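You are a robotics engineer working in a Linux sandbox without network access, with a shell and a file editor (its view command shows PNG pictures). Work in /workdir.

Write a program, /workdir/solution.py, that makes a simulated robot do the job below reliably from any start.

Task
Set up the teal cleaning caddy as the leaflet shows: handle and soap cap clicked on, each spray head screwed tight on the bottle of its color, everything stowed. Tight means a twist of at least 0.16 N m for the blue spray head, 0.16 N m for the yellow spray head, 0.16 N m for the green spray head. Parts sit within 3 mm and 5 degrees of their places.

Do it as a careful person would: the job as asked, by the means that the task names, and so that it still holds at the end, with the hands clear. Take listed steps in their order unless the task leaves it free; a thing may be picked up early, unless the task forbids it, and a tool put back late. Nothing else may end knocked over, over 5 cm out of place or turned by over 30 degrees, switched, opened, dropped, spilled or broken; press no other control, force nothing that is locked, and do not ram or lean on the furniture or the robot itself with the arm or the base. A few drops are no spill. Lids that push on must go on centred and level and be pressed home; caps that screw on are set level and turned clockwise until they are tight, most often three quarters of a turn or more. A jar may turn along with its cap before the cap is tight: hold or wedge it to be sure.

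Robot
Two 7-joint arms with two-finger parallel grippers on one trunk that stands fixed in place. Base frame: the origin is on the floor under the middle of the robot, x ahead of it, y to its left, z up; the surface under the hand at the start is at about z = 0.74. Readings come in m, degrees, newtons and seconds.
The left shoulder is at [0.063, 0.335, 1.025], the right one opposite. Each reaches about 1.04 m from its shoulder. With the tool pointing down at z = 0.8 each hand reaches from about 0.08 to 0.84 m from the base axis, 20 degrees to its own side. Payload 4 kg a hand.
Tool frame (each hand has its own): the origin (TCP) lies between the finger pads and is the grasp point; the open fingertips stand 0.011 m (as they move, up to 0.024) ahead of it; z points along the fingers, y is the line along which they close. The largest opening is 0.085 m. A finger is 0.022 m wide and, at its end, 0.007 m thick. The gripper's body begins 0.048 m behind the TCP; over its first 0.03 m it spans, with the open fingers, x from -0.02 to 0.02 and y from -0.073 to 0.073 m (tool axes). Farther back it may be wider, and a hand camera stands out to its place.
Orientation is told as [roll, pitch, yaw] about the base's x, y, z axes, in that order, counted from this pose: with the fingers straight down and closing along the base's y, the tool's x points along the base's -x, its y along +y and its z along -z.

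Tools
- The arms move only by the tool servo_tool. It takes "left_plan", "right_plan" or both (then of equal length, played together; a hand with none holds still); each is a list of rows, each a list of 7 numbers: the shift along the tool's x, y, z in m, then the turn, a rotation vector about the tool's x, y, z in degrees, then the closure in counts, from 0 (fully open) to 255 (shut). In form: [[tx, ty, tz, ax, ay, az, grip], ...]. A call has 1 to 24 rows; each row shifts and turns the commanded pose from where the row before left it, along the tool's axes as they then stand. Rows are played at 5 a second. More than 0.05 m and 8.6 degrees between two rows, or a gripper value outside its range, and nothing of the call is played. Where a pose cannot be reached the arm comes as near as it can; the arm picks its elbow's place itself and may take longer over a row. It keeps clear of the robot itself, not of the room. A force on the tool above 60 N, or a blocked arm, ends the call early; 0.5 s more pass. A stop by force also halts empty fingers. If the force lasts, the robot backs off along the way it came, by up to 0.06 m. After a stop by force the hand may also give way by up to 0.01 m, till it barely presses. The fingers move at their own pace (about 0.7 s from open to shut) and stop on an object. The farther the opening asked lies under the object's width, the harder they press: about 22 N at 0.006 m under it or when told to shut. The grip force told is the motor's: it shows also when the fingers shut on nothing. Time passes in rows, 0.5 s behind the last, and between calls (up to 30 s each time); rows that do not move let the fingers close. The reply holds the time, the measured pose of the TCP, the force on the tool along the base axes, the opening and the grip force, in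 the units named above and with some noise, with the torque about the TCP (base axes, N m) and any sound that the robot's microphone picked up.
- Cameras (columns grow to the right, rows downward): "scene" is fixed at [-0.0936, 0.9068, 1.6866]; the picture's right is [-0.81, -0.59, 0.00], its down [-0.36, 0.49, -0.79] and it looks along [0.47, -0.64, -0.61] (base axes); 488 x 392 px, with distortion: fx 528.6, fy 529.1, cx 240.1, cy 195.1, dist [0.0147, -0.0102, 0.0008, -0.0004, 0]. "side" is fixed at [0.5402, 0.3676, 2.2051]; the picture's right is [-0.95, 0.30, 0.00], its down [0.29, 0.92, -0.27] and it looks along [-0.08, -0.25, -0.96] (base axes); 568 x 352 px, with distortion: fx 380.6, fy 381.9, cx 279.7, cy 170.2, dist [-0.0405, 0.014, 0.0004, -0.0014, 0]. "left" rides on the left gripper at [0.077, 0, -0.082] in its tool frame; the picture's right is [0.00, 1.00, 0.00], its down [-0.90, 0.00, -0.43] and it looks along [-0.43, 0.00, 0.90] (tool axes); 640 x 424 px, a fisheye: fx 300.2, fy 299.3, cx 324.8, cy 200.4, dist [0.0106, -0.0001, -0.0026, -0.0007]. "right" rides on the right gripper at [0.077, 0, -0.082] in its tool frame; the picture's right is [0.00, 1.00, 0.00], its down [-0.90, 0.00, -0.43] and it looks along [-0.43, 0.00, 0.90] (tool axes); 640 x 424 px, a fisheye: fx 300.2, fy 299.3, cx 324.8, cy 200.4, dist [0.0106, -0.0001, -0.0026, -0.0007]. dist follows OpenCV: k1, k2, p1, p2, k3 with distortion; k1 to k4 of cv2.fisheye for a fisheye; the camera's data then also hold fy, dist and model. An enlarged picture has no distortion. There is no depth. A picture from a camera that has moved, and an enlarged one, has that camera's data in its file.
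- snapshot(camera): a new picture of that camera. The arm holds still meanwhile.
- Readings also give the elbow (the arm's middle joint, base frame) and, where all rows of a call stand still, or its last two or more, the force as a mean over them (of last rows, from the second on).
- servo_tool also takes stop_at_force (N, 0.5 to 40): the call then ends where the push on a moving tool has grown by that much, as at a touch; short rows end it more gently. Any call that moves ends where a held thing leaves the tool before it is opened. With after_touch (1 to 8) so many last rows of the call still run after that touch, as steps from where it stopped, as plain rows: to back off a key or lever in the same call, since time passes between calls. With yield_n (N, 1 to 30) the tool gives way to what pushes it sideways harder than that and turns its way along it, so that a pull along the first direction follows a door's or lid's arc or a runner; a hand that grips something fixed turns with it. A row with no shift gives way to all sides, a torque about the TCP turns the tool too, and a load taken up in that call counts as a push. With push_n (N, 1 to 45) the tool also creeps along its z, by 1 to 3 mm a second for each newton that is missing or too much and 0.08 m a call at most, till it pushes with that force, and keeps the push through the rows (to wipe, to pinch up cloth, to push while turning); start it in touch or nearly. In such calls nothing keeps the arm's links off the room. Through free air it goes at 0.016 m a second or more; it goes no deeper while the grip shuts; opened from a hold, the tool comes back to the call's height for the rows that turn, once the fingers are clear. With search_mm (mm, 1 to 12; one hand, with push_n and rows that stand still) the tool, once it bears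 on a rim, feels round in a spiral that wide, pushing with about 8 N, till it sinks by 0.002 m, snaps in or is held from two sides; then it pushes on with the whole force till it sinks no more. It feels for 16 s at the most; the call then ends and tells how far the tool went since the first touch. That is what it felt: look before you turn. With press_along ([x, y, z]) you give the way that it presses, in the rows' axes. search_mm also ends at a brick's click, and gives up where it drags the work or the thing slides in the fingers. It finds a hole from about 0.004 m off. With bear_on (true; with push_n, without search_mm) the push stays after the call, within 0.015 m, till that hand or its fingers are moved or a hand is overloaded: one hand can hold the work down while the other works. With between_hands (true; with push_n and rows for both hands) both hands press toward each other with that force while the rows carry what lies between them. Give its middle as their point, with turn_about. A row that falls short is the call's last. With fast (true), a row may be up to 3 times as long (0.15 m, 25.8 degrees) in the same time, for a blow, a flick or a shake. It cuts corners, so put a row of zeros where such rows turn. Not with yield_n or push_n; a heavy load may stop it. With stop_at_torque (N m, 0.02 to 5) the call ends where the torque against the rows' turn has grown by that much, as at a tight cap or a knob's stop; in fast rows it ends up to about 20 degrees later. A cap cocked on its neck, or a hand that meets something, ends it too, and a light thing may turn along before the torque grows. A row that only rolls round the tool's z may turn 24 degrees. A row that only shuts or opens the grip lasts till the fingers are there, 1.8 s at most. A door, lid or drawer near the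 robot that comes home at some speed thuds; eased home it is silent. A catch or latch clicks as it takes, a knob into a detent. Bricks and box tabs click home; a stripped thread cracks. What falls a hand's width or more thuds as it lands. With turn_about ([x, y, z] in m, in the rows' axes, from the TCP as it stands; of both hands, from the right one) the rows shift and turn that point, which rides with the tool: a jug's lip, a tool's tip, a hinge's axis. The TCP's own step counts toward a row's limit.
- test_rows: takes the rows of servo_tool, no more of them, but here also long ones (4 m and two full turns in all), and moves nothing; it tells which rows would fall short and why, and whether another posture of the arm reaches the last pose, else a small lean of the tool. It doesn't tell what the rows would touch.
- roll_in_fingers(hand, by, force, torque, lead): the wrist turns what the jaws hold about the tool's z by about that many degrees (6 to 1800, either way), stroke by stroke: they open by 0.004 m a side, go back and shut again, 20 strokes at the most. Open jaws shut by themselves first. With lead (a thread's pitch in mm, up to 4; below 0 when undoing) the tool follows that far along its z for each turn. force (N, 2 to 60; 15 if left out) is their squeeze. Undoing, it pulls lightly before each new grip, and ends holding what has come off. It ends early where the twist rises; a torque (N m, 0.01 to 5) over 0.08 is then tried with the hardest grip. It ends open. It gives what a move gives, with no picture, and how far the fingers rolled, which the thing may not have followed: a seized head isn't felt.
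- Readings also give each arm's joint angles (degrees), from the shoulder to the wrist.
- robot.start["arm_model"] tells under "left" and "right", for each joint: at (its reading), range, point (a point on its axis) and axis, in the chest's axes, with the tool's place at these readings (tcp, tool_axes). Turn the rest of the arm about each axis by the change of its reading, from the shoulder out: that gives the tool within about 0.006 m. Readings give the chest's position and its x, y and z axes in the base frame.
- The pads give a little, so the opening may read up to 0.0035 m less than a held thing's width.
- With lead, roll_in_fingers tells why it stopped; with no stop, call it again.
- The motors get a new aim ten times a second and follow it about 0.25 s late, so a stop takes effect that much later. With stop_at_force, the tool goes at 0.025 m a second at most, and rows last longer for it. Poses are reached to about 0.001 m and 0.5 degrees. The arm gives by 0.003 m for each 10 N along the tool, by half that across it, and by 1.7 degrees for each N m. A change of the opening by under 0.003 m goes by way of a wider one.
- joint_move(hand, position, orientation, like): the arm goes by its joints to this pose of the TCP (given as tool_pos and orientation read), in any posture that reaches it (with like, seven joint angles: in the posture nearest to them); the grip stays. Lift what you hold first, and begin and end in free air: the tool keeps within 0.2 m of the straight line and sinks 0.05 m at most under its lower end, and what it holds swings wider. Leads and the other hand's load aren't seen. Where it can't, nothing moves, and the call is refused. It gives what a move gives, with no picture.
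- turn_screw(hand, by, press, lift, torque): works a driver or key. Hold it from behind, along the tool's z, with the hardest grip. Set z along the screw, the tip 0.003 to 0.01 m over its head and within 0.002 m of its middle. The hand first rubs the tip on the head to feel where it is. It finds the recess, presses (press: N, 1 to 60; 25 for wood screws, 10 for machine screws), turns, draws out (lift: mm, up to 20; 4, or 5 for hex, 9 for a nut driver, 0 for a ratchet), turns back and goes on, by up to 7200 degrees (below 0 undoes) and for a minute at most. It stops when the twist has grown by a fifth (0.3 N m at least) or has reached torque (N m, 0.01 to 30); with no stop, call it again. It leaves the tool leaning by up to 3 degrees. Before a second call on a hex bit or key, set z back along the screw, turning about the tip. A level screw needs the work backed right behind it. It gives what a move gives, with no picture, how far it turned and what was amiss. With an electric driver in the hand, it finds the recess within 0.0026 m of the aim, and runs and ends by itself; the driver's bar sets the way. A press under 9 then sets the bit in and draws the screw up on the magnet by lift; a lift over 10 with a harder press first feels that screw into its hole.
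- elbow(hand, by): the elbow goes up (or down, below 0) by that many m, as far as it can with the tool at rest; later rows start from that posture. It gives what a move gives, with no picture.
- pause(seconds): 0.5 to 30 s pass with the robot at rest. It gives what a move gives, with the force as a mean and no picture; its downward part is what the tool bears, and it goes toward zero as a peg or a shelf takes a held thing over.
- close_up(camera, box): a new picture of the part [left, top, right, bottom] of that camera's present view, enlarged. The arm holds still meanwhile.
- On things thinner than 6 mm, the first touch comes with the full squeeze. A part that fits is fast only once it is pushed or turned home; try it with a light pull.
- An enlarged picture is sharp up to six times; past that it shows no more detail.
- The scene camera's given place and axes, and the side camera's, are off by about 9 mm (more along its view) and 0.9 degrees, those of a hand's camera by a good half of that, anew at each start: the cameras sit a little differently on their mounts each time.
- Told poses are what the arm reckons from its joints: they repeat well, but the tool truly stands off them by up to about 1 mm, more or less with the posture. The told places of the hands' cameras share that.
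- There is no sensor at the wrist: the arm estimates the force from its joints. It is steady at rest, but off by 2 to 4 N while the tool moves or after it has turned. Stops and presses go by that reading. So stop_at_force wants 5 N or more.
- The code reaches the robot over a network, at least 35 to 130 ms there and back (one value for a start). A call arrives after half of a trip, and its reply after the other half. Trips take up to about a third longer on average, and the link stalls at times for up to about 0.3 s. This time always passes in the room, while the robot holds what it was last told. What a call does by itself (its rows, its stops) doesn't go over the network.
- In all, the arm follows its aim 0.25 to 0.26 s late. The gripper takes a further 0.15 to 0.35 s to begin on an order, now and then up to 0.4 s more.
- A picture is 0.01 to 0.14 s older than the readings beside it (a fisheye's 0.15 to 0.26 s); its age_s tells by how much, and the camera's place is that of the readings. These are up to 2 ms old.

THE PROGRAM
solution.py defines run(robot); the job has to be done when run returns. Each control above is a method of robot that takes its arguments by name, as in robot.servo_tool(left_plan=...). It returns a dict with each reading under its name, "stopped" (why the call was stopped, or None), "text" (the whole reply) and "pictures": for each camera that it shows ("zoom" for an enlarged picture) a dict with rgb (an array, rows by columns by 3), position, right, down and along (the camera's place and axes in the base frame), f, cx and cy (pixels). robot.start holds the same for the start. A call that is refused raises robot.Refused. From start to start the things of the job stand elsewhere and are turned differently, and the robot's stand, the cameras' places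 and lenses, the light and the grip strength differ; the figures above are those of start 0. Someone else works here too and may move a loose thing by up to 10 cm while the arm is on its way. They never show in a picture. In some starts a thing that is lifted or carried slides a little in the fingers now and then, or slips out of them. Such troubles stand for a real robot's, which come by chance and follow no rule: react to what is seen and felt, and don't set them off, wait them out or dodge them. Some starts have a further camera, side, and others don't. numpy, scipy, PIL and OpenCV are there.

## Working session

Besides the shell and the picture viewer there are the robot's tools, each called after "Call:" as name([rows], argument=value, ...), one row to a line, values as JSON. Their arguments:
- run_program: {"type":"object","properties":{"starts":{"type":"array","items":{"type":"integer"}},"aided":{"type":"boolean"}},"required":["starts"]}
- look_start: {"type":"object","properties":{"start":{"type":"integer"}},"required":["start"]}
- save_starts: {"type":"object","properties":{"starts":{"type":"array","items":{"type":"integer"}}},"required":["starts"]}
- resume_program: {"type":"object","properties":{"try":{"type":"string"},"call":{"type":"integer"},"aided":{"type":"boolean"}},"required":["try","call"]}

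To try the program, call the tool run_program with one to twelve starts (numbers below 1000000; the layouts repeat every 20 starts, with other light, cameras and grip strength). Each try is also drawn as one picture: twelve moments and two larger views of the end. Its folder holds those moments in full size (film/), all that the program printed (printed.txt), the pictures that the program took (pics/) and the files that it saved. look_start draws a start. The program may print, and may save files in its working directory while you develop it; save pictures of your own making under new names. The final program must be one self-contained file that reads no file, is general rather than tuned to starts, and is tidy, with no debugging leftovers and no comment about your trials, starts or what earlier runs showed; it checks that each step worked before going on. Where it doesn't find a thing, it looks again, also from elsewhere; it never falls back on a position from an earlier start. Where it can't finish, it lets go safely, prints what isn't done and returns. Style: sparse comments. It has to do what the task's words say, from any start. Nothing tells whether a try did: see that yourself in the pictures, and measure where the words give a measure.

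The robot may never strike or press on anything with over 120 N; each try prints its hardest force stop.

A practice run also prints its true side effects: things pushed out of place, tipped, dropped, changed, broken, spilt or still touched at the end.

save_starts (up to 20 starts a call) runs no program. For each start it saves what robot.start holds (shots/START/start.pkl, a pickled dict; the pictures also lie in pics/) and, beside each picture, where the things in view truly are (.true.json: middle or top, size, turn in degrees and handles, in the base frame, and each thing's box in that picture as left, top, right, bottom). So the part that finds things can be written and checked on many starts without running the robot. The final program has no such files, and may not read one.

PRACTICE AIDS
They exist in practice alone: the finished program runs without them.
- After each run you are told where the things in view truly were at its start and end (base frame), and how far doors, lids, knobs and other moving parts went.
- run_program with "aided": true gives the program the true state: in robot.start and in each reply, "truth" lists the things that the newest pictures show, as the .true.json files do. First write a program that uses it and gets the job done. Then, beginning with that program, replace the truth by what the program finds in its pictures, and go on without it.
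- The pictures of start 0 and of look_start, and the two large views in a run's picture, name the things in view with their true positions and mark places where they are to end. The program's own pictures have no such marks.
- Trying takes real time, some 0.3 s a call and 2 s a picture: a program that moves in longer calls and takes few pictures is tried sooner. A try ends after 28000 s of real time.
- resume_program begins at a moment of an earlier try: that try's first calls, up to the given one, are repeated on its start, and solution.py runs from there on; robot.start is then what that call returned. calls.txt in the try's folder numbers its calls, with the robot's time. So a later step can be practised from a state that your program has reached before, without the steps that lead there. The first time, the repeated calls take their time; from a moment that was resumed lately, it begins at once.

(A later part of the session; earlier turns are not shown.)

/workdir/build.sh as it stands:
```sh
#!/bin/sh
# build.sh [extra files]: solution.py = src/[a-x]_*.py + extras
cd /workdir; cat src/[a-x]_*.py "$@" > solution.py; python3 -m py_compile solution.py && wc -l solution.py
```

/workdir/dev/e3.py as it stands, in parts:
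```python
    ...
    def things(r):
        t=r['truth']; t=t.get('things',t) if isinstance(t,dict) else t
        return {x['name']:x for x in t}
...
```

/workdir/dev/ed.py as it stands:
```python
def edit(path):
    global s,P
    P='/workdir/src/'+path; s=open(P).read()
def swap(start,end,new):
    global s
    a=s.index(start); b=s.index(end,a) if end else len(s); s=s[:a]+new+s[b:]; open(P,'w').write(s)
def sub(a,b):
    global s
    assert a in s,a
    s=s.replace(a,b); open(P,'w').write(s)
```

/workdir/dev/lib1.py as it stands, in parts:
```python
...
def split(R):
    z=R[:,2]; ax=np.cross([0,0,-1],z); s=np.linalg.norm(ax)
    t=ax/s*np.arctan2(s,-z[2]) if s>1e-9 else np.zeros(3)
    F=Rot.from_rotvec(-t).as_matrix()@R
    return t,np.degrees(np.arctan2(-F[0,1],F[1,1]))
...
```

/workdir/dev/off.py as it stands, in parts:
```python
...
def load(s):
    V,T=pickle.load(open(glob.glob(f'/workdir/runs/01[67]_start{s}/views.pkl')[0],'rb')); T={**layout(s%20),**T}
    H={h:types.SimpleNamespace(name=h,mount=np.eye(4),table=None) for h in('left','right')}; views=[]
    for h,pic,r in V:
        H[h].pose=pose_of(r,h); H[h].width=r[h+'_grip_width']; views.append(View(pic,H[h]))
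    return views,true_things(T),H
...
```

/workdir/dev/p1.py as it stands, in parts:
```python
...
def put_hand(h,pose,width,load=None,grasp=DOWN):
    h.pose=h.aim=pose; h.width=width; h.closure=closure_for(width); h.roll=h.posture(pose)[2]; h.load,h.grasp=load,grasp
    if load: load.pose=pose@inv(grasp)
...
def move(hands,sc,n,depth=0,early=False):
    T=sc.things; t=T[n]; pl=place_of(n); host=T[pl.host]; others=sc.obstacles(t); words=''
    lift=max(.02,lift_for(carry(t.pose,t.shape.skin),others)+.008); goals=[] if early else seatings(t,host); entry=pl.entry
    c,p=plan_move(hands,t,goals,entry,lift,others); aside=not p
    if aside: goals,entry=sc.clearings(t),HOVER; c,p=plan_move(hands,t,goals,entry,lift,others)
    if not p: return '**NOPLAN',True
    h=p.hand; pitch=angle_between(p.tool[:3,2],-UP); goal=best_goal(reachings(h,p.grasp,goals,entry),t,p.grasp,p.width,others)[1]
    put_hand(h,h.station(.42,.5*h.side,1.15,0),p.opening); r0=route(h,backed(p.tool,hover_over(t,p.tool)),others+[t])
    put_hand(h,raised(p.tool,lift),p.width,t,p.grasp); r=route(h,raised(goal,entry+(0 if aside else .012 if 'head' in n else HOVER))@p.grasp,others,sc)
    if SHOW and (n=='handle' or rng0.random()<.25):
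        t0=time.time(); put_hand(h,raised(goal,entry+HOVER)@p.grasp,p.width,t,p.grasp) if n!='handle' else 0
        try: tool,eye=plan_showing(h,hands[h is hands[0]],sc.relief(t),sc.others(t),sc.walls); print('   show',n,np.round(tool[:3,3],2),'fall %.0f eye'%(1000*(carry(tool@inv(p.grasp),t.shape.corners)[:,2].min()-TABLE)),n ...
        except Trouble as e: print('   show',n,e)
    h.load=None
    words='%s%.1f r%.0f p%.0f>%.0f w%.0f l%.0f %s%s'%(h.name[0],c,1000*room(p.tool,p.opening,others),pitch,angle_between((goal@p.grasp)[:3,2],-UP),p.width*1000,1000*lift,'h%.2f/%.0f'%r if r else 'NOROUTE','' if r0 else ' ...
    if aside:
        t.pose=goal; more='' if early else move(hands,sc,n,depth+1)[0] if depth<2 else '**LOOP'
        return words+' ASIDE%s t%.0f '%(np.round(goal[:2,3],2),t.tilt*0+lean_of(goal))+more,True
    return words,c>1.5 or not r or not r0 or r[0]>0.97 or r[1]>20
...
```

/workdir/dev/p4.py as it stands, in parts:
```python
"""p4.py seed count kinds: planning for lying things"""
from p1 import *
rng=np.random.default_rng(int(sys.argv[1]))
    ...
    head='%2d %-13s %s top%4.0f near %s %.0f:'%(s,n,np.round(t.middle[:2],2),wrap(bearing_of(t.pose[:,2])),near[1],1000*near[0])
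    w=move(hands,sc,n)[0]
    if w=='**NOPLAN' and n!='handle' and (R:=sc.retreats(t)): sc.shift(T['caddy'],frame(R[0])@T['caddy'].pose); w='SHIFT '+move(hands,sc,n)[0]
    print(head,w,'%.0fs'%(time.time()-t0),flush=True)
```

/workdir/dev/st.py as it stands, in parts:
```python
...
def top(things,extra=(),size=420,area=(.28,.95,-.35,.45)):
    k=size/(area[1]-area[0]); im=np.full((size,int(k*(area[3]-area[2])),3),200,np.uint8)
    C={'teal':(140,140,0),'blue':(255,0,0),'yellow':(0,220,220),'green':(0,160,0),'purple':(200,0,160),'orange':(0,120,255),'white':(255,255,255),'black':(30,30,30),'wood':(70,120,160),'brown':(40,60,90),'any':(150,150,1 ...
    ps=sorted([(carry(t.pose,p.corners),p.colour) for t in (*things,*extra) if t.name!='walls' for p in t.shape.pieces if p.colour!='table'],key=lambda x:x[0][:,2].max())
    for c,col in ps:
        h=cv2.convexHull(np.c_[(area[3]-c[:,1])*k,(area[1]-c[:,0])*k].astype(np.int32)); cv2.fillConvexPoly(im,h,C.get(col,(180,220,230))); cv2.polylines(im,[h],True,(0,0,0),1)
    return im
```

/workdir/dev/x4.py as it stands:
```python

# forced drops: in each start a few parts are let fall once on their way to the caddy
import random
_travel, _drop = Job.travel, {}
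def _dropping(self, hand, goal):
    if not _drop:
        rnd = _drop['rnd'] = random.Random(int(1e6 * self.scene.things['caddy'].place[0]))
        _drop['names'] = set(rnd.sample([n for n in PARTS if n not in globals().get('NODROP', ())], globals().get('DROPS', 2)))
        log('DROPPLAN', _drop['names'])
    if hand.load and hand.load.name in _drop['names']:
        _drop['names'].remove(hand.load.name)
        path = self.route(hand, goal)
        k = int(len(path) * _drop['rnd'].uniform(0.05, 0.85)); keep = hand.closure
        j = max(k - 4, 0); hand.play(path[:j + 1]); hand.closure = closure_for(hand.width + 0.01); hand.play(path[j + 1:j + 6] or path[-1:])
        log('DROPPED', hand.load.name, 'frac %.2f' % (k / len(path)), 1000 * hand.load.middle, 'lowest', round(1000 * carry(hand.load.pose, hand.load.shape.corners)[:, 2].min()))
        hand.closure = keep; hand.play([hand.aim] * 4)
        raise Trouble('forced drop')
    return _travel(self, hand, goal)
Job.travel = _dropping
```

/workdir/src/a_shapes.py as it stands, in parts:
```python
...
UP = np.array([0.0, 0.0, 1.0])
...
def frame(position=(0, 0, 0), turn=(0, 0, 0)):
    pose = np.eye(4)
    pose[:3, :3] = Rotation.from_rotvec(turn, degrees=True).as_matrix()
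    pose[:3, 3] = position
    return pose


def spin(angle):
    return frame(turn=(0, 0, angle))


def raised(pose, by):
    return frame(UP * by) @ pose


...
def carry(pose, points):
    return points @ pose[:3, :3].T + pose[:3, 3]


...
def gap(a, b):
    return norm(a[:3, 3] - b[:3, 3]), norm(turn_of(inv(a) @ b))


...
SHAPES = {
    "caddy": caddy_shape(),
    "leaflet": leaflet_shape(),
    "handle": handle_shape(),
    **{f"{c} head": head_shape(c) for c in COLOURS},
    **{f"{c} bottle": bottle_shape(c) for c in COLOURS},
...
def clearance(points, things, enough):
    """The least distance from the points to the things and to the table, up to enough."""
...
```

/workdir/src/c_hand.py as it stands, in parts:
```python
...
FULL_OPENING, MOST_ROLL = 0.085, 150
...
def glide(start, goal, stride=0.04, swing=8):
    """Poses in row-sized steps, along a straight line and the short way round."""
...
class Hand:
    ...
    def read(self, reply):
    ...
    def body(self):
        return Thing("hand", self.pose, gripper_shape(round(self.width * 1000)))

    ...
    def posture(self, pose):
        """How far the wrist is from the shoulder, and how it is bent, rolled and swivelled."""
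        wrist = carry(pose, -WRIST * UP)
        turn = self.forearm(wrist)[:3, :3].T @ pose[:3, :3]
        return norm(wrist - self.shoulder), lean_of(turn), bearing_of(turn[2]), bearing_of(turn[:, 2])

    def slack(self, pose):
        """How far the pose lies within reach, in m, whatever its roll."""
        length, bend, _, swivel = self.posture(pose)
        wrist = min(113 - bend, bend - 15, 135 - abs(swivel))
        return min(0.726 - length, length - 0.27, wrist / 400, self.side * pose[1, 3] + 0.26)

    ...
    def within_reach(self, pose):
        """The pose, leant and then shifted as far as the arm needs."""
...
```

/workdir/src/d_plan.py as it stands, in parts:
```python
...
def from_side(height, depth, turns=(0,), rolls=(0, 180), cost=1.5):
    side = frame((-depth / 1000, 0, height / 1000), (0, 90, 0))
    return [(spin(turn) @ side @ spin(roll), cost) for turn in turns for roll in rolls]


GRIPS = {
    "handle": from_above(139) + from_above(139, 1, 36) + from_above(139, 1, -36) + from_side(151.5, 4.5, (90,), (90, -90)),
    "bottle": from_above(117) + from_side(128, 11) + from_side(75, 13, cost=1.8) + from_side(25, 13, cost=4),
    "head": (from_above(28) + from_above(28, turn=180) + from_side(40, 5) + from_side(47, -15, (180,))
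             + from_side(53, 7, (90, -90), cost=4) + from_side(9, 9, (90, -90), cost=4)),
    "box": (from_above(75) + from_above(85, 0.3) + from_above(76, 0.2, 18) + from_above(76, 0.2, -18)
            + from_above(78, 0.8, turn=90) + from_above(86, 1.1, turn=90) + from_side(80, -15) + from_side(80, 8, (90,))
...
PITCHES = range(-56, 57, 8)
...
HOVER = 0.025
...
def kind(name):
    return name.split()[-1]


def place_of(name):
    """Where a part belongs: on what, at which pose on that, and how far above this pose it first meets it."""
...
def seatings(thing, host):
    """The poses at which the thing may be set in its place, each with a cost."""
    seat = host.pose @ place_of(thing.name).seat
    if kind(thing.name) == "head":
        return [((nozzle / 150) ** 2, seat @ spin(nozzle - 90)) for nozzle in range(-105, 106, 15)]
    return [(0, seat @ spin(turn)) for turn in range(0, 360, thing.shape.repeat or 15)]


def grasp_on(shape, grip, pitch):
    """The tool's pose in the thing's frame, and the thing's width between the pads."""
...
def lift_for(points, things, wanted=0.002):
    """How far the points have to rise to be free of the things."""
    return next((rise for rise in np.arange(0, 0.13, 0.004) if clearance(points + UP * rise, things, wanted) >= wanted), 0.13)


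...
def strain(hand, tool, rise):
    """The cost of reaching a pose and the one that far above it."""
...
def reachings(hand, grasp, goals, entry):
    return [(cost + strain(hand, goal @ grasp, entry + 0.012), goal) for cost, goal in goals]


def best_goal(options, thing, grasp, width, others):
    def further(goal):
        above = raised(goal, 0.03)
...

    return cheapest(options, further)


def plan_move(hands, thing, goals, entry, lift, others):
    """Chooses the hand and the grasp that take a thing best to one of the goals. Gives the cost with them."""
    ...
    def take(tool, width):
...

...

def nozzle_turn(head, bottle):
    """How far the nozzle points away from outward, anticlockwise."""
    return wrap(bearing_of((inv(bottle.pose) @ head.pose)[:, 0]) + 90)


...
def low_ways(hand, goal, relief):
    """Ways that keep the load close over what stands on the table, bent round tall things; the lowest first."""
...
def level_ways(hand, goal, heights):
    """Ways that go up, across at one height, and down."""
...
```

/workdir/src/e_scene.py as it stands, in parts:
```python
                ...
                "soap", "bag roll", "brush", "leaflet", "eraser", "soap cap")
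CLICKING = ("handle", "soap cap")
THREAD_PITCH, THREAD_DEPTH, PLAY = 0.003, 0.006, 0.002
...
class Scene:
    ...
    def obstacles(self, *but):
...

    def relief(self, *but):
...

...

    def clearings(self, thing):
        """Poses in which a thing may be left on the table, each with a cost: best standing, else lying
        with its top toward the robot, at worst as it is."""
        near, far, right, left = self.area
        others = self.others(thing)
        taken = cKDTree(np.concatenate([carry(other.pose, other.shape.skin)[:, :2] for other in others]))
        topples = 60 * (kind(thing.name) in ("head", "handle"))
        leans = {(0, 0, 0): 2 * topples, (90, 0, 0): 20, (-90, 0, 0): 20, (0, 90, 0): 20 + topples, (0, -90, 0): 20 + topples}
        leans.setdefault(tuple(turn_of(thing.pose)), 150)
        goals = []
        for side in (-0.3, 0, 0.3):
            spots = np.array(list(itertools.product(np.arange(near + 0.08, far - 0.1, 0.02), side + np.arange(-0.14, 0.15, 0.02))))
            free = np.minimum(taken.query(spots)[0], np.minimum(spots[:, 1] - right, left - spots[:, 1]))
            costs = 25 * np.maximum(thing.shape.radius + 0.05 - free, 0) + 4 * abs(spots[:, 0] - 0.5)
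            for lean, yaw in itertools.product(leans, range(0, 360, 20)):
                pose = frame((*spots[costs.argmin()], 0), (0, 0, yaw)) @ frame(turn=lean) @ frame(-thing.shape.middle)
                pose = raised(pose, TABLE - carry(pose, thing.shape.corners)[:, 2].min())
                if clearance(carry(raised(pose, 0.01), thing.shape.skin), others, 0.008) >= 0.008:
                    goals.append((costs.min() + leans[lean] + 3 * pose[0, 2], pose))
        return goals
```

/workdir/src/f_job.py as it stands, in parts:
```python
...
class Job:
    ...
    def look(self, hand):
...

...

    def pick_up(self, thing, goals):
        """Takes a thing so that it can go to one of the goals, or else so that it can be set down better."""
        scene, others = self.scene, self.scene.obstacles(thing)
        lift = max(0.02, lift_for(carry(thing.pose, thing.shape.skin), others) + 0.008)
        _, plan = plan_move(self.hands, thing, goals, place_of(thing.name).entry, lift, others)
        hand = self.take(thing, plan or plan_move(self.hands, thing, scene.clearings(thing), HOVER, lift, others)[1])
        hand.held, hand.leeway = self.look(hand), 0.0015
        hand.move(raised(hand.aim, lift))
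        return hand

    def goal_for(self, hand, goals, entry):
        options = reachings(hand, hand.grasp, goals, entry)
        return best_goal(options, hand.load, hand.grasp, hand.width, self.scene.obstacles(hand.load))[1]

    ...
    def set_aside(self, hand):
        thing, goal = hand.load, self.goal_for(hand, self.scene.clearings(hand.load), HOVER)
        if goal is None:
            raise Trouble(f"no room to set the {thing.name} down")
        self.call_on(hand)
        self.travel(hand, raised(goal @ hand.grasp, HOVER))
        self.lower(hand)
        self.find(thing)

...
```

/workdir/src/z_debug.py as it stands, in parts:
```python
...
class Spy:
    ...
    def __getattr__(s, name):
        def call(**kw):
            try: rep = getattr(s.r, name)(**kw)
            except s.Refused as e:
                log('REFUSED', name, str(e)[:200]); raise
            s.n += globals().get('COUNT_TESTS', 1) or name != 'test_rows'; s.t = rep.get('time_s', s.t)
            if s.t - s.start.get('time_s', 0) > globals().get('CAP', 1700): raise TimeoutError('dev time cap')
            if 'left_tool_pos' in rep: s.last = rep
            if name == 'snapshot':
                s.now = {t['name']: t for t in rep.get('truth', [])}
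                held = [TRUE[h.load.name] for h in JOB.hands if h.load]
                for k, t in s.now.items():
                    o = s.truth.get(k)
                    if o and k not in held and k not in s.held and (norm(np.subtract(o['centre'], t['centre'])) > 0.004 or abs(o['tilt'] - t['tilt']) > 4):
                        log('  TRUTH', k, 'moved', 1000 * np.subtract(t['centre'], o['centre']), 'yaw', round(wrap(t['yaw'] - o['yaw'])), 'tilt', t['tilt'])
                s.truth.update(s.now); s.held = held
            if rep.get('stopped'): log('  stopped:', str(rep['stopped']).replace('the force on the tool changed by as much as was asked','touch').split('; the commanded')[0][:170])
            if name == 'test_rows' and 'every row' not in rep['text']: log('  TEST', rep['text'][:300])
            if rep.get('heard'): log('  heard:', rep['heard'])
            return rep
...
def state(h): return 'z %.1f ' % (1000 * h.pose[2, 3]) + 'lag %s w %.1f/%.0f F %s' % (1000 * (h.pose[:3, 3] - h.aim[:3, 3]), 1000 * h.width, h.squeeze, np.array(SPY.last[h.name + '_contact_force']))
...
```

```bash
cd /workdir/dev; cat > p6.py <<'E'
"""why is there no route"""
import p1,sys
from p1 import *
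_r=p1.route
def route(h,goal,others,sc=None):
    r=_r(h,goal,others,sc)
    if r is None:
        goal=h.within_reach(goal); body=h.skin
        print('  start',np.round(h.aim[:3,3],2),np.round(h.posture(h.aim),2),'goal',np.round(goal[:3,3],2),np.round(h.posture(goal),2))
        for legs in [*itertools.islice(low_ways(h,goal,sc.relief(h.load)),2),*level_ways(h,goal,(.9,1.03))] if h.load else level_ways(h,goal,(.955,)):
            worst=(1,); last=h.aim
            for k,(leg,margin) in enumerate(zip(legs,(.008,.022,.008))):
                for i,pose in enumerate(leg):
                    for b in glide(last,pose,stride=.015,swing=4):
                        w=min(margin,.4*gap(b,h.aim)[0],.4*gap(b,goal)[0])
                        if w>.002:
                            for t in others:
                                n=len(body)-len(h.load.shape.skin)
                                for part,pts in (('hand',body[:n]),('load',body[n:])): worst=min(worst,(round(clearance(carry(b,pts),[t],w)/w,2),k,i,len(leg),t.name,part,round(h.slack(b),3)))
                    last=pose
            print('   ',worst)
    return r
p1.route=route
exec(open('p4.py').read().replace('from p1 import *',''))
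E
export OMP_NUM_THREADS=1 OPENBLAS_NUM_THREADS=1; timeout 560 python3 p6.py 5 15 head | cut -c1-170 | grep -B6 NOROUTE
```

```text
 1 yellow head   [0.63 0.25] top  24 near stand -1: l23.8 r6 p16>16 w58 l20 h0.88/9 ASIDE[0.46 0.19] t90 r7.2 r12 p40>50 w80 l20 h0.95/9 11s
  start [0.44 0.21 0.79] [  0.64  58.04 -94.74  18.36] goal [ 0.4  -0.44  0.79] [ 0.44 49.89  4.37 -2.15]
    (np.float64(-0.42), 0, 2, 5, 'stand', 'load', np.float64(0.047))
    (np.float64(-0.42), 0, 2, 5, 'stand', 'load', np.float64(0.047))
    (np.float64(-0.44), 0, 2, 5, 'stand', 'load', np.float64(0.047))
    (np.float64(-0.37), 0, 2, 8, 'stand', 'load', np.float64(0.047))
 2 blue head     [0.45 0.19] top 124 near stand -1: r22.6 r9 p16>16 w58 l20 NOROUTE ASIDE[ 0.4  -0.45] t90 r21.6 r12 p8>8 w80 l20 h0.77/0 ASIDE[ 0.4  -0.45] t90 r21.6 r12
--
 7 blue head     [0.5  0.29] top-156 near caddy 35: l7.9 r12 p24>66 w80 l20 h0.91/19 3s
  start [0.48 0.39 0.79] [  0.38  42.86  23.81 -70.86] goal [ 0.58 -0.12  1.05] [ 0.7  91.66 94.4  49.85]
    (np.float64(-1.13), 0, 3, 5, 'green head', 'load', np.float64(0.095))
    (np.float64(-1.13), 0, 3, 5, 'green head', 'load', np.float64(0.095))
    (np.float64(-1.2), 0, 3, 4, 'green head', 'load', np.float64(0.095))
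    (np.float64(-1.01), 0, 3, 8, 'green head', 'load', np.float64(0.097))
17 yellow head   [0.52 0.33] top 125 near stand 7: l7.1 r12 p40>50 w80 l20 NOROUTE 5s
--
 5 blue head     [0.59 0.26] top  41 near stand -1: l24.8 r9 p16>16 w58 l20 h0.94/9 ASIDE[ 0.49 -0.16] t90 l7.9 r5 p48>42 w80 l20 h0.93/8 14s
  start [0.6  0.24 0.79] [  0.64  80.33 -30.57  13.81] goal [ 0.56 -0.01  1.05] [  0.67 103.97 114.25  59.78]
    (np.float64(-0.1), 0, 2, 4, 'stand', 'load', np.float64(0.059))
    (np.float64(-0.1), 0, 2, 4, 'stand', 'load', np.float64(0.059))
    (np.float64(-0.41), 1, 21, 23, 'handle', 'load', np.float64(0.022))
    (np.float64(-0.47), 0, 2, 8, 'stand', 'load', np.float64(0.06))
 3 yellow head   [0.55 0.3 ] top -52 near stand 7: l7.5 r10 p24>66 w80 l20 NOROUTE 5s
15 blue head     [0.41 0.41] top-176 near stand 7: l23.0 r12 p8>8 w80 l20 h0.93/4 ASIDE[ 0.34 -0.06] t90 l7.1 r12 p40>50 w80 l20 h0.93/11 11s
  start [0.69 0.21 0.78] [  0.7   84.87 133.99  11.91] goal [0.49 0.08 1.05] [  0.56 100.12  46.1  -60.72]
    (np.float64(-0.1), 0, 2, 4, 'stand', 'load', np.float64(0.015))
    (np.float64(-0.1), 0, 2, 4, 'stand', 'load', np.float64(0.015))
    (np.float64(-0.03), 0, 2, 5, 'stand', 'load', np.float64(0.014))
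    (np.float64(-0.47), 0, 2, 8, 'stand', 'load', np.float64(0.015))
 0 yellow head   [0.66 0.28] top -64 near stand 7: l8.0 r12 p16>74 w80 l20 NOROUTE 3s
--
10 yellow head   [0.69 0.29] top-168 near leaflet 14: l7.5 r12 p16>74 w80 l20 h0.91/6 3s
  start [0.56 0.3  0.79] [  0.35  33.16 -15.16 120.84] goal [0.47 0.25 0.79] [ 0.62 92.05  0.9  -0.73]
    (np.float64(-0.46), 0, 2, 6, 'stand', 'load', np.float64(0.034))
    (np.float64(-0.46), 0, 2, 6, 'stand', 'load', np.float64(0.034))
    (np.float64(-0.46), 0, 2, 5, 'stand', 'load', np.float64(0.033))
    (np.float64(-0.36), 0, 2, 8, 'stand', 'load', np.float64(0.033))
 3 blue head     [0.54 0.29] top  27 near stand -1: l26.2 r2 p40>40 w58 l20 NOROUTE ASIDE[0.48 0.26] t90 r8.4 r12 p32>58 w80 l20 h0.93/9 18s
  start [0.53 0.32 0.79] [  0.52  53.68 -43.93  16.23] goal [0.47 0.24 0.79] [ 0.51 57.74  1.28 -0.53]
    (np.float64(-0.47), 0, 2, 4, 'stand', 'load', np.float64(0.12))
    (np.float64(-0.47), 0, 2, 4, 'stand', 'load', np.float64(0.12))
    (np.float64(-0.47), 0, 2, 5, 'stand', 'load', np.float64(0.121))
    (np.float64(-0.47), 0, 2, 8, 'stand', 'load', np.float64(0.122))
 3 green head    [0.55 0.3 ] top 116 near stand -1: l24.6 r3 p16>16 w58 l20 NOROUTE ASIDE[0.47 0.23] t90 r7.8 r12 p40>50 w80 l20 h0.93/11 14s
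```

```bash
cd /workdir; sed -n '/^def head_shape/,/^def box_shape/p;/^def stand_shape/,/^def leaflet_shape/p' src/a_shapes.py; python3 - <<'E'
import sys; sys.path.insert(0,'dev')
import ed
ed.edit('d_plan.py')
ed.sub('''             + from_side(53, 7, (90, -90), cost=4) + from_side(9, 9, (90, -90), cost=4)),''',
'''             + from_side(53, 7, (90, -90), cost=4) + from_side(9, 9, (90, -90), cost=4)
             + from_side(-55, 4, (90, -90), cost=9)),''')
ed.sub('''def nozzle_turn(''','''def rate_stopovers(hands, thing, stopovers, goals, entry, others):
    """Adds to the cost of each pose on the table that of taking the thing on from there to one of the goals."""
    grasps = []
    for (grip, cost), pitch, hand in itertools.product(GRIPS[kind(thing.name)], PITCHES, hands):
        grasp, width = grasp_on(thing.shape, grip, pitch)
        if cost < 4 and width < FULL_OPENING - 0.003 and abs(grip[2, 2]) < 0.5:
            grasps.append((hand, grasp, best_goal(reachings(hand, grasp, goals, entry), thing, grasp, width, others)[0]))

    def onward(pose):
        tools = [(hand, pose @ spin(turn) @ grasp, cost) for hand, grasp, cost in grasps if np.isfinite(cost)
                 for turn in range(0, 360, thing.shape.repeat)]
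        return min([60] + [strain(hand, tool, 0.04) + cost for hand, tool, cost in tools
                           if tool[2, 2] < -0.6 and abs(tool[2, 1]) < 0.3])

    return [(cost + onward(pose), pose) for cost, pose in stopovers]


def way_from_under(points, things):
    """The least level shift after which nothing hangs over the points."""
    wanted = min(clearance(points, things, 0.004), 0.004) - 0.0005
    for length, way in ((0, 0), *itertools.product(np.arange(0.015, 0.11, 0.015), range(0, 360, 30))):
        shift = length * spin(way)[:3, 0]
        stops = itertools.chain(shift + np.outer(np.arange(0.008, 0.2, 0.008), UP), np.linspace(0 * shift, shift, 10))
        if all(clearance(points + stop, things, 0.004) >= wanted for stop in stops):
            return shift
    return np.zeros(3)


def nozzle_turn(''')
ed.edit('e_scene.py')
ed.sub('''        """Poses in which a thing may be left on the table, each with a cost: best standing, else lying
        with its top toward the robot, at worst as it is."""''','''        """Poses in which a thing may be left on the table, each with a cost: best standing, else lying
        with its top toward the robot, at worst as it is."""''')
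ed.edit('f_job.py')
ed.swap('    def pick_up(self','    def goal_for(','''    def clearings(self, thing):
        scene, place = self.scene, place_of(thing.name)
        if kind(thing.name) not in TOPPLING:
            return scene.clearings(thing)
        goals = seatings(thing, scene.things[place.host])
        return rate_stopovers(self.hands, thing, scene.clearings(thing), goals, place.entry, scene.obstacles(thing))

    def pick_up(self, thing, goals):
        """Takes a thing so that it can go to one of the goals, or else so that it can be set down better."""
        others, fallen = self.scene.obstacles(thing), thing.tilt > 35
        lift = max(0.02, lift_for(carry(thing.pose, thing.shape.skin), others) + 0.008)
        _, plan = plan_move(self.hands, thing, goals, place_of(thing.name).entry, lift, others)
        hand = self.take(thing, plan or plan_move(self.hands, thing, self.clearings(thing), HOVER, lift, others)[1])
        hand.held, hand.leeway = self.look(hand), 0.0015
        hand.move(raised(hand.aim, lift))
        if fallen:
            hand.move(frame(way_from_under(carry(hand.aim, hand.skin), others)) @ hand.aim)
        return hand

''')
ed.sub("self.goal_for(hand, self.scene.clearings(hand.load), HOVER)","self.goal_for(hand, self.clearings(hand.load), HOVER)")
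ed.edit('e_scene.py')
ed.sub('CLICKING = ("handle", "soap cap")','CLICKING, TOPPLING = ("handle", "soap cap"), ("head", "handle")')
ed.sub('(kind(thing.name) in ("head", "handle"))','(kind(thing.name) in TOPPLING)')
s=open('/workdir/dev/p1.py').read()
s=s.replace("if aside: goals,entry=sc.clearings(t),HOVER;","if aside: goals,entry=Job.clearings(types.SimpleNamespace(scene=sc,hands=hands),t),HOVER;")
s=s.replace("put_hand(h,raised(p.tool,lift),p.width,t,p.grasp); r=route","fallen=t.tilt>35; put_hand(h,raised(p.tool,lift),p.width,t,p.grasp)\n    if fallen: put_hand(h,frame(way_from_under(carry(h.aim,h.skin),others))@h.aim,p.width,t,p.grasp)\n    r=route")
open('/workdir/dev/p1.py','w').write(s)
E
export OMP_NUM_THREADS=1 OPENBLAS_NUM_THREADS=1; cd dev; (timeout 560 python3 p4.py 5 22 head 2>&1| cut -c1-170 > /tmp/a.txt &  timeout 400 python3 p4.py 7 16 handle 2>&1| cut -c1-170 > /tmp/b.txt; wait); cat /tmp/a.txt /tmp/b.txt
```

```text
def head_shape(colour):
    """The origin is the middle of the collar's lower rim; the nozzle points along -x."""
    hood = plate(9.7, (-41, 38), (-41, 55), (-38, 56), (3, 59.8), (24, 57.2), (27, 54.5), (26, 51), (14, 35), (-16, 35))
    hood += plate(8.3, (-38, 57.3), (3, 61), (23, 58.5))
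    return Shape(Piece(colour, lathe((0, 17), (17, 17), (19, 15))),
                 Piece(colour, plate(9.7, (-13, 19), (13, 19), (14, 35), (-16, 35))), Piece(colour, hood),
                 Piece("white", block((-53, -41), 6.5, (40, 53), 1.5)),
                 Piece("white", plate(5.5, (-34, 37), (-25, 37), (-29, 10), (-39, -12), (-43, -11)), True),
                 Piece("any", lathe((0, 2), sides=6) + lathe((-100, 2), at=(-6, 0), sides=6), True), repeat=360)


def box_shape():
def stand_shape():
    post = block(15, (109, 125), (0, 120))
    return Shape(*[Piece("wood", c, True) for c in (block(45, 125, (0, 8)), block(20, 125, (112, 119.5)), post,
                                                    mirrored(post, 1))], spacing=0.012)


def leaflet_shape():
13 green head    [0.73 0.21] top 113 near stand 20: l8.2 r9 p24>66 w59 l20 h0.91/9 4s
 1 yellow head   [0.63 0.25] top  24 near stand -1: l83.8 r6 p16>16 w58 l20 h0.88/9 ASIDE[0.46 0.19] t90 r7.2 r12 p40>50 w80 l20 h0.95/9 16s
 2 blue head     [0.45 0.19] top 124 near stand -1: r82.6 r9 p16>16 w58 l20 h0.91/6 ASIDE[ 0.4  -0.45] t90 r81.6 r12 p8>8 w80 l20 h0.77/0 ASIDE[ 0.4  -0.45] t90 r81.6 r12
17 green head    [0.59 0.18] top-111 near stand 22: r7.1 r12 p24>66 w80 l20 h0.93/12 3s
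 7 blue head     [0.5  0.29] top-156 near caddy 35: l7.9 r12 p24>66 w80 l20 h0.91/19 3s
17 yellow head   [0.52 0.33] top 125 near stand 7: l7.1 r12 p40>50 w80 l20 h0.95/9 4s
16 yellow head   [0.61 0.55] top-140 near stand 4: l8.8 r12 p16>74 w59 l20 h0.94/10 2s
 5 blue head     [0.59 0.26] top  41 near stand -1: l84.8 r9 p16>16 w58 l20 h0.94/9 ASIDE[ 0.49 -0.16] t90 l7.9 r5 p48>42 w80 l20 h0.93/8 25s
 3 yellow head   [0.55 0.3 ] top -52 near stand 7: l7.5 r10 p24>66 w80 l20 h0.93/10 4s
15 blue head     [0.41 0.41] top-176 near stand 7: l83.0 r12 p8>8 w80 l20 h0.93/4 ASIDE[ 0.34 -0.06] t90 l7.1 r12 p40>50 w80 l20 h0.93/11 24s
 0 yellow head   [0.66 0.28] top -64 near stand 7: l8.0 r12 p16>74 w80 l20 h0.91/8 5s
18 yellow head   [0.67 0.1 ] top  12 near leaflet 2: l85.6 r4 p8>8 w58 l20 h0.89/8 ASIDE[0.48 0.38] t90 l6.9 r12 p40>50 w80 l20 h0.93/11 22s
10 yellow head   [0.69 0.29] top-168 near leaflet 14: l7.5 r12 p16>74 w80 l20 h0.91/6 3s
 3 blue head     [0.54 0.29] top  27 near stand -1: l86.2 r2 p40>40 w58 l20 h0.95/12 ASIDE[0.48 0.26] t90 r8.4 r12 p32>58 w80 l20 h0.93/9 20s
 3 green head    [0.55 0.3 ] top 116 near stand -1: l84.6 r3 p16>16 w58 l20 h0.88/6 ASIDE[0.47 0.23] t90 r7.8 r12 p40>50 w80 l20 h0.93/11 25s
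17 yellow head   [0.43 0.15] top 120 near stand -1: l82.2 r11 p0>0 w58 l20 h0.94/5 ASIDE[0.72 0.34] t90 l8.4 r12 p16>74 w80 l20 h0.91/12 29s
 5 green head    [0.63 0.26] top-158 near leaflet 15: l10.4 r5 p0>90 w58 l20 h0.91/7 3s
10 yellow head   [0.66 0.3 ] top-165 near leaflet 15: l7.8 r12 p8>82 w80 l20 h0.91/7 2s
 0 green head    [0.79 0.27] top-104 near stand 4: **NOPLAN 9s
 2 blue head     [0.48 0.23] top-170 near stand -1: **NOPLAN 23s
14 yellow head   [0.67 0.26] top 152 near stand -1: l84.5 r3 p16>16 w58 l20 h0.89/6 ASIDE[0.4  0.45] t90 l82.5 r12 p8>8 w80 l20 h0.77/0 ASIDE[0.4  0.45] t90 l82.5 r12 p8>
 4 green head    [0.66 0.53] top-160 near stand -1: **NOPLAN 13s
 3 handle        [ 0.63 -0.28] top 175 near holder -0: r9.6 r6 p8>90 w19 l20 h0.87/9 2s
 3 handle        [ 0.63 -0.24] top 162 near leaflet 1: r30.9 r5 p16>16 w19 l20 h0.87/4 ASIDE[ 0.83 -0.43] t90 r9.7 r6 p8>90 w19 l20 h0.86/8 11s
15 handle        [ 0.7  -0.47] top-149 near leaflet 5: r10.1 r6 p0>90 w19 l20 h0.87/11 2s
 0 handle        [ 0.6  -0.57] top -99 near holder 4: r11.8 r4 p40>90 w18 l20 h0.87/19 4s
13 handle        [ 0.66 -0.57] top-178 near holder -0: r9.8 r6 p8>90 w19 l138 h0.88/8 3s
 4 handle        [ 0.47 -0.3 ] top 138 near holder -0: r36.1 r5 p8>8 w19 l20 h0.93/12 ASIDE[ 0.39 -0.5 ] t90 r12.0 r5 p40>90 w18 l20 h0.87/7 12s
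 1 handle        [ 0.68 -0.57] top   9 near holder -0: **NOPLAN 2s
 9 handle        [ 0.65 -0.57] top 149 near holder 11: r10.2 r4 p16>90 w19 l20 h0.87/9 2s
18 handle        [ 0.77 -0.48] top 112 near holder -0: r11.4 r2 p24>90 w19 l20 h1.00/11 3s
15 handle        [ 0.51 -0.56] top -72 near holder -0: r9.9 r6 p0>90 w19 l20 NOROUTE 4s
 3 handle        [ 0.66 -0.31] top -87 near holder -0: r9.9 r6 p8>90 w19 l20 h0.87/9 3s
17 handle        [ 0.54 -0.41] top  95 near holder -0: **NOPLAN 4s
```

```bash
cd /workdir; sed -i 's/        if cost < 4 and width < FULL_OPENING - 0.003 and abs(grip\[2, 2\]) < 0.5:/        if width < FULL_OPENING - 0.003 and abs(grip[2, 2]) < 0.5:/; s/for (grip, cost), pitch, hand in itertools.product(GRIPS\[kind(thing.name)\], PITCHES, hands):/for (grip, _), pitch, hand in itertools.product(GRIPS[kind(thing.name)], PITCHES, hands):/' src/d_plan.py; export OMP_NUM_THREADS=1 OPENBLAS_NUM_THREADS=1; cd dev; cat > p7.py <<'E'
import p1,sys
from p1 import *
from st import top
ims=[]
src=open('p4.py').read().replace('from p1 import *','')
src=src.replace("    w=move(hands,sc,n)[0]\n","    if i not in map(int,os.environ['ONLY'].split()): continue\n    ims.append(top([*sc.others()],area=(.3,.95,-.1,.7),size=300))\n    w=move(hands,sc,n)[0]\n")
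import os
exec(src); cv2.imwrite('t.png',np.hstack(ims))
for g,c in GRIPS['head'][-4:]: print(grasp_on(SHAPES['blue head'],g,0)[1], grasp_on(SHAPES['blue head'],g,0)[0][:3,3])
E
ONLY="2 18 19 20 21" timeout 500 python3 p7.py 5 22 head | cut -c1-200
```

```text
 2 blue head     [0.45 0.19] top 124 near stand -1: r26.1 r9 p16>16 w58 l20 h0.91/9 ASIDE[ 0.41 -0.46] t90 r7.4 r12 p40>50 w80 l20 h0.93/10 43s
 0 green head    [0.79 0.27] top-104 near stand 4: **NOPLAN 21s
 2 blue head     [0.48 0.23] top-170 near stand -1: **NOPLAN 37s
14 yellow head   [0.67 0.26] top 152 near stand -1: l28.0 r3 p16>16 w58 l20 h0.89/2 ASIDE[0.42 0.46] t90 l7.4 r12 p40>50 w80 l20 h0.93/17 33s
 4 green head    [0.66 0.53] top-160 near stand -1: **NOPLAN 25s
0.004714387105691037 [-0.003  0.02  -0.055]
0.004714387105691039 [-0.003  0.02  -0.055]
0.004714387105691036 [-0.003 -0.02  -0.055]
0.0047143871056910345 [-0.003 -0.02  -0.055]
```

View /workdir/dev/t.png

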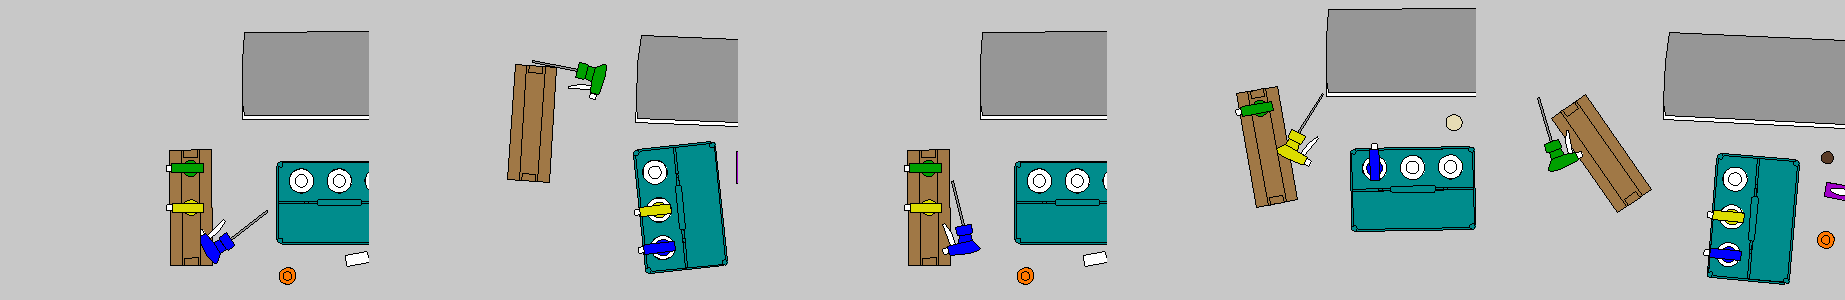

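```bash
cd /workdir; sed -i 's/from_side(-55, 4, (90, -90), cost=9))/from_side(-45, 4, (60, 90, 120, -60, -90, -120), cost=9))/' src/d_plan.py; export OMP_NUM_THREADS=1 OPENBLAS_NUM_THREADS=1; cd dev; python3 - <<'E'
s=open('/workdir/src/d_plan.py').read()
s=s.replace("    for (grip, _), pitch, hand in itertools.product(GRIPS[kind(thing.name)], PITCHES, hands):","    for (grip, cost), pitch, hand in itertools.product(GRIPS[kind(thing.name)], PITCHES, hands):")
s=s.replace("        if width < FULL_OPENING - 0.003 and abs(grip[2, 2]) < 0.5:","        if cost < 5 and width < FULL_OPENING - 0.003 and abs(grip[2, 2]) < 0.5:")
open('/workdir/src/d_plan.py','w').write(s)
E
ONLY="18 19 21" timeout 500 python3 p7.py 5 22 head | cut -c1-200 | head -3
```

```text
 0 green head    [0.79 0.27] top-104 near stand 4: **NOPLAN 20s
 2 blue head     [0.48 0.23] top-170 near stand -1: r33.7 r7 p30>30 w4 l20 h0.93/6 ASIDE[ 0.41 -0.46] t90 r7.4 r12 p40>50 w80 l20 h0.93/10 39s
 4 green head    [0.66 0.53] top-160 near stand -1: l36.1 r7 p38>38 w4 l20 h0.92/12 ASIDE[ 0.37 -0.14] t90 l7.5 r12 p40>50 w80 l20 h0.93/12 33s
```

```bash
cd /workdir; python3 - <<'E'
s=open('/workdir/src/z_debug.py').read()
s=s.replace("globals().get('CAP', 1700)","globals().get('CAP', 2100)")
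s=s.replace("                s.truth.update(s.now); s.held = held\n","                s.truth.update(s.now); s.held = held\n                if any(t['centre'][2] < 0.5 for t in s.now.values()): raise TimeoutError('on the floor')\n")
s=s.replace("'far'","'far'")
open('/workdir/src/z_debug.py','w').write(s)
E
sh build.sh src/z_debug.py dev/x4.py; python3 dev/undef.py | head -5; cp -r src src_bak4
```

```text
2302 solution.py
unused local sight {'weight'}
unused local match {'total'}
unused []
attrs {'entry', 'opening', 'host'}
long [736, 760, 959, 1102, 1131, 1210, 1335, 1362, 1522, 1608, 1621, 1625, 1639, 1923]
```

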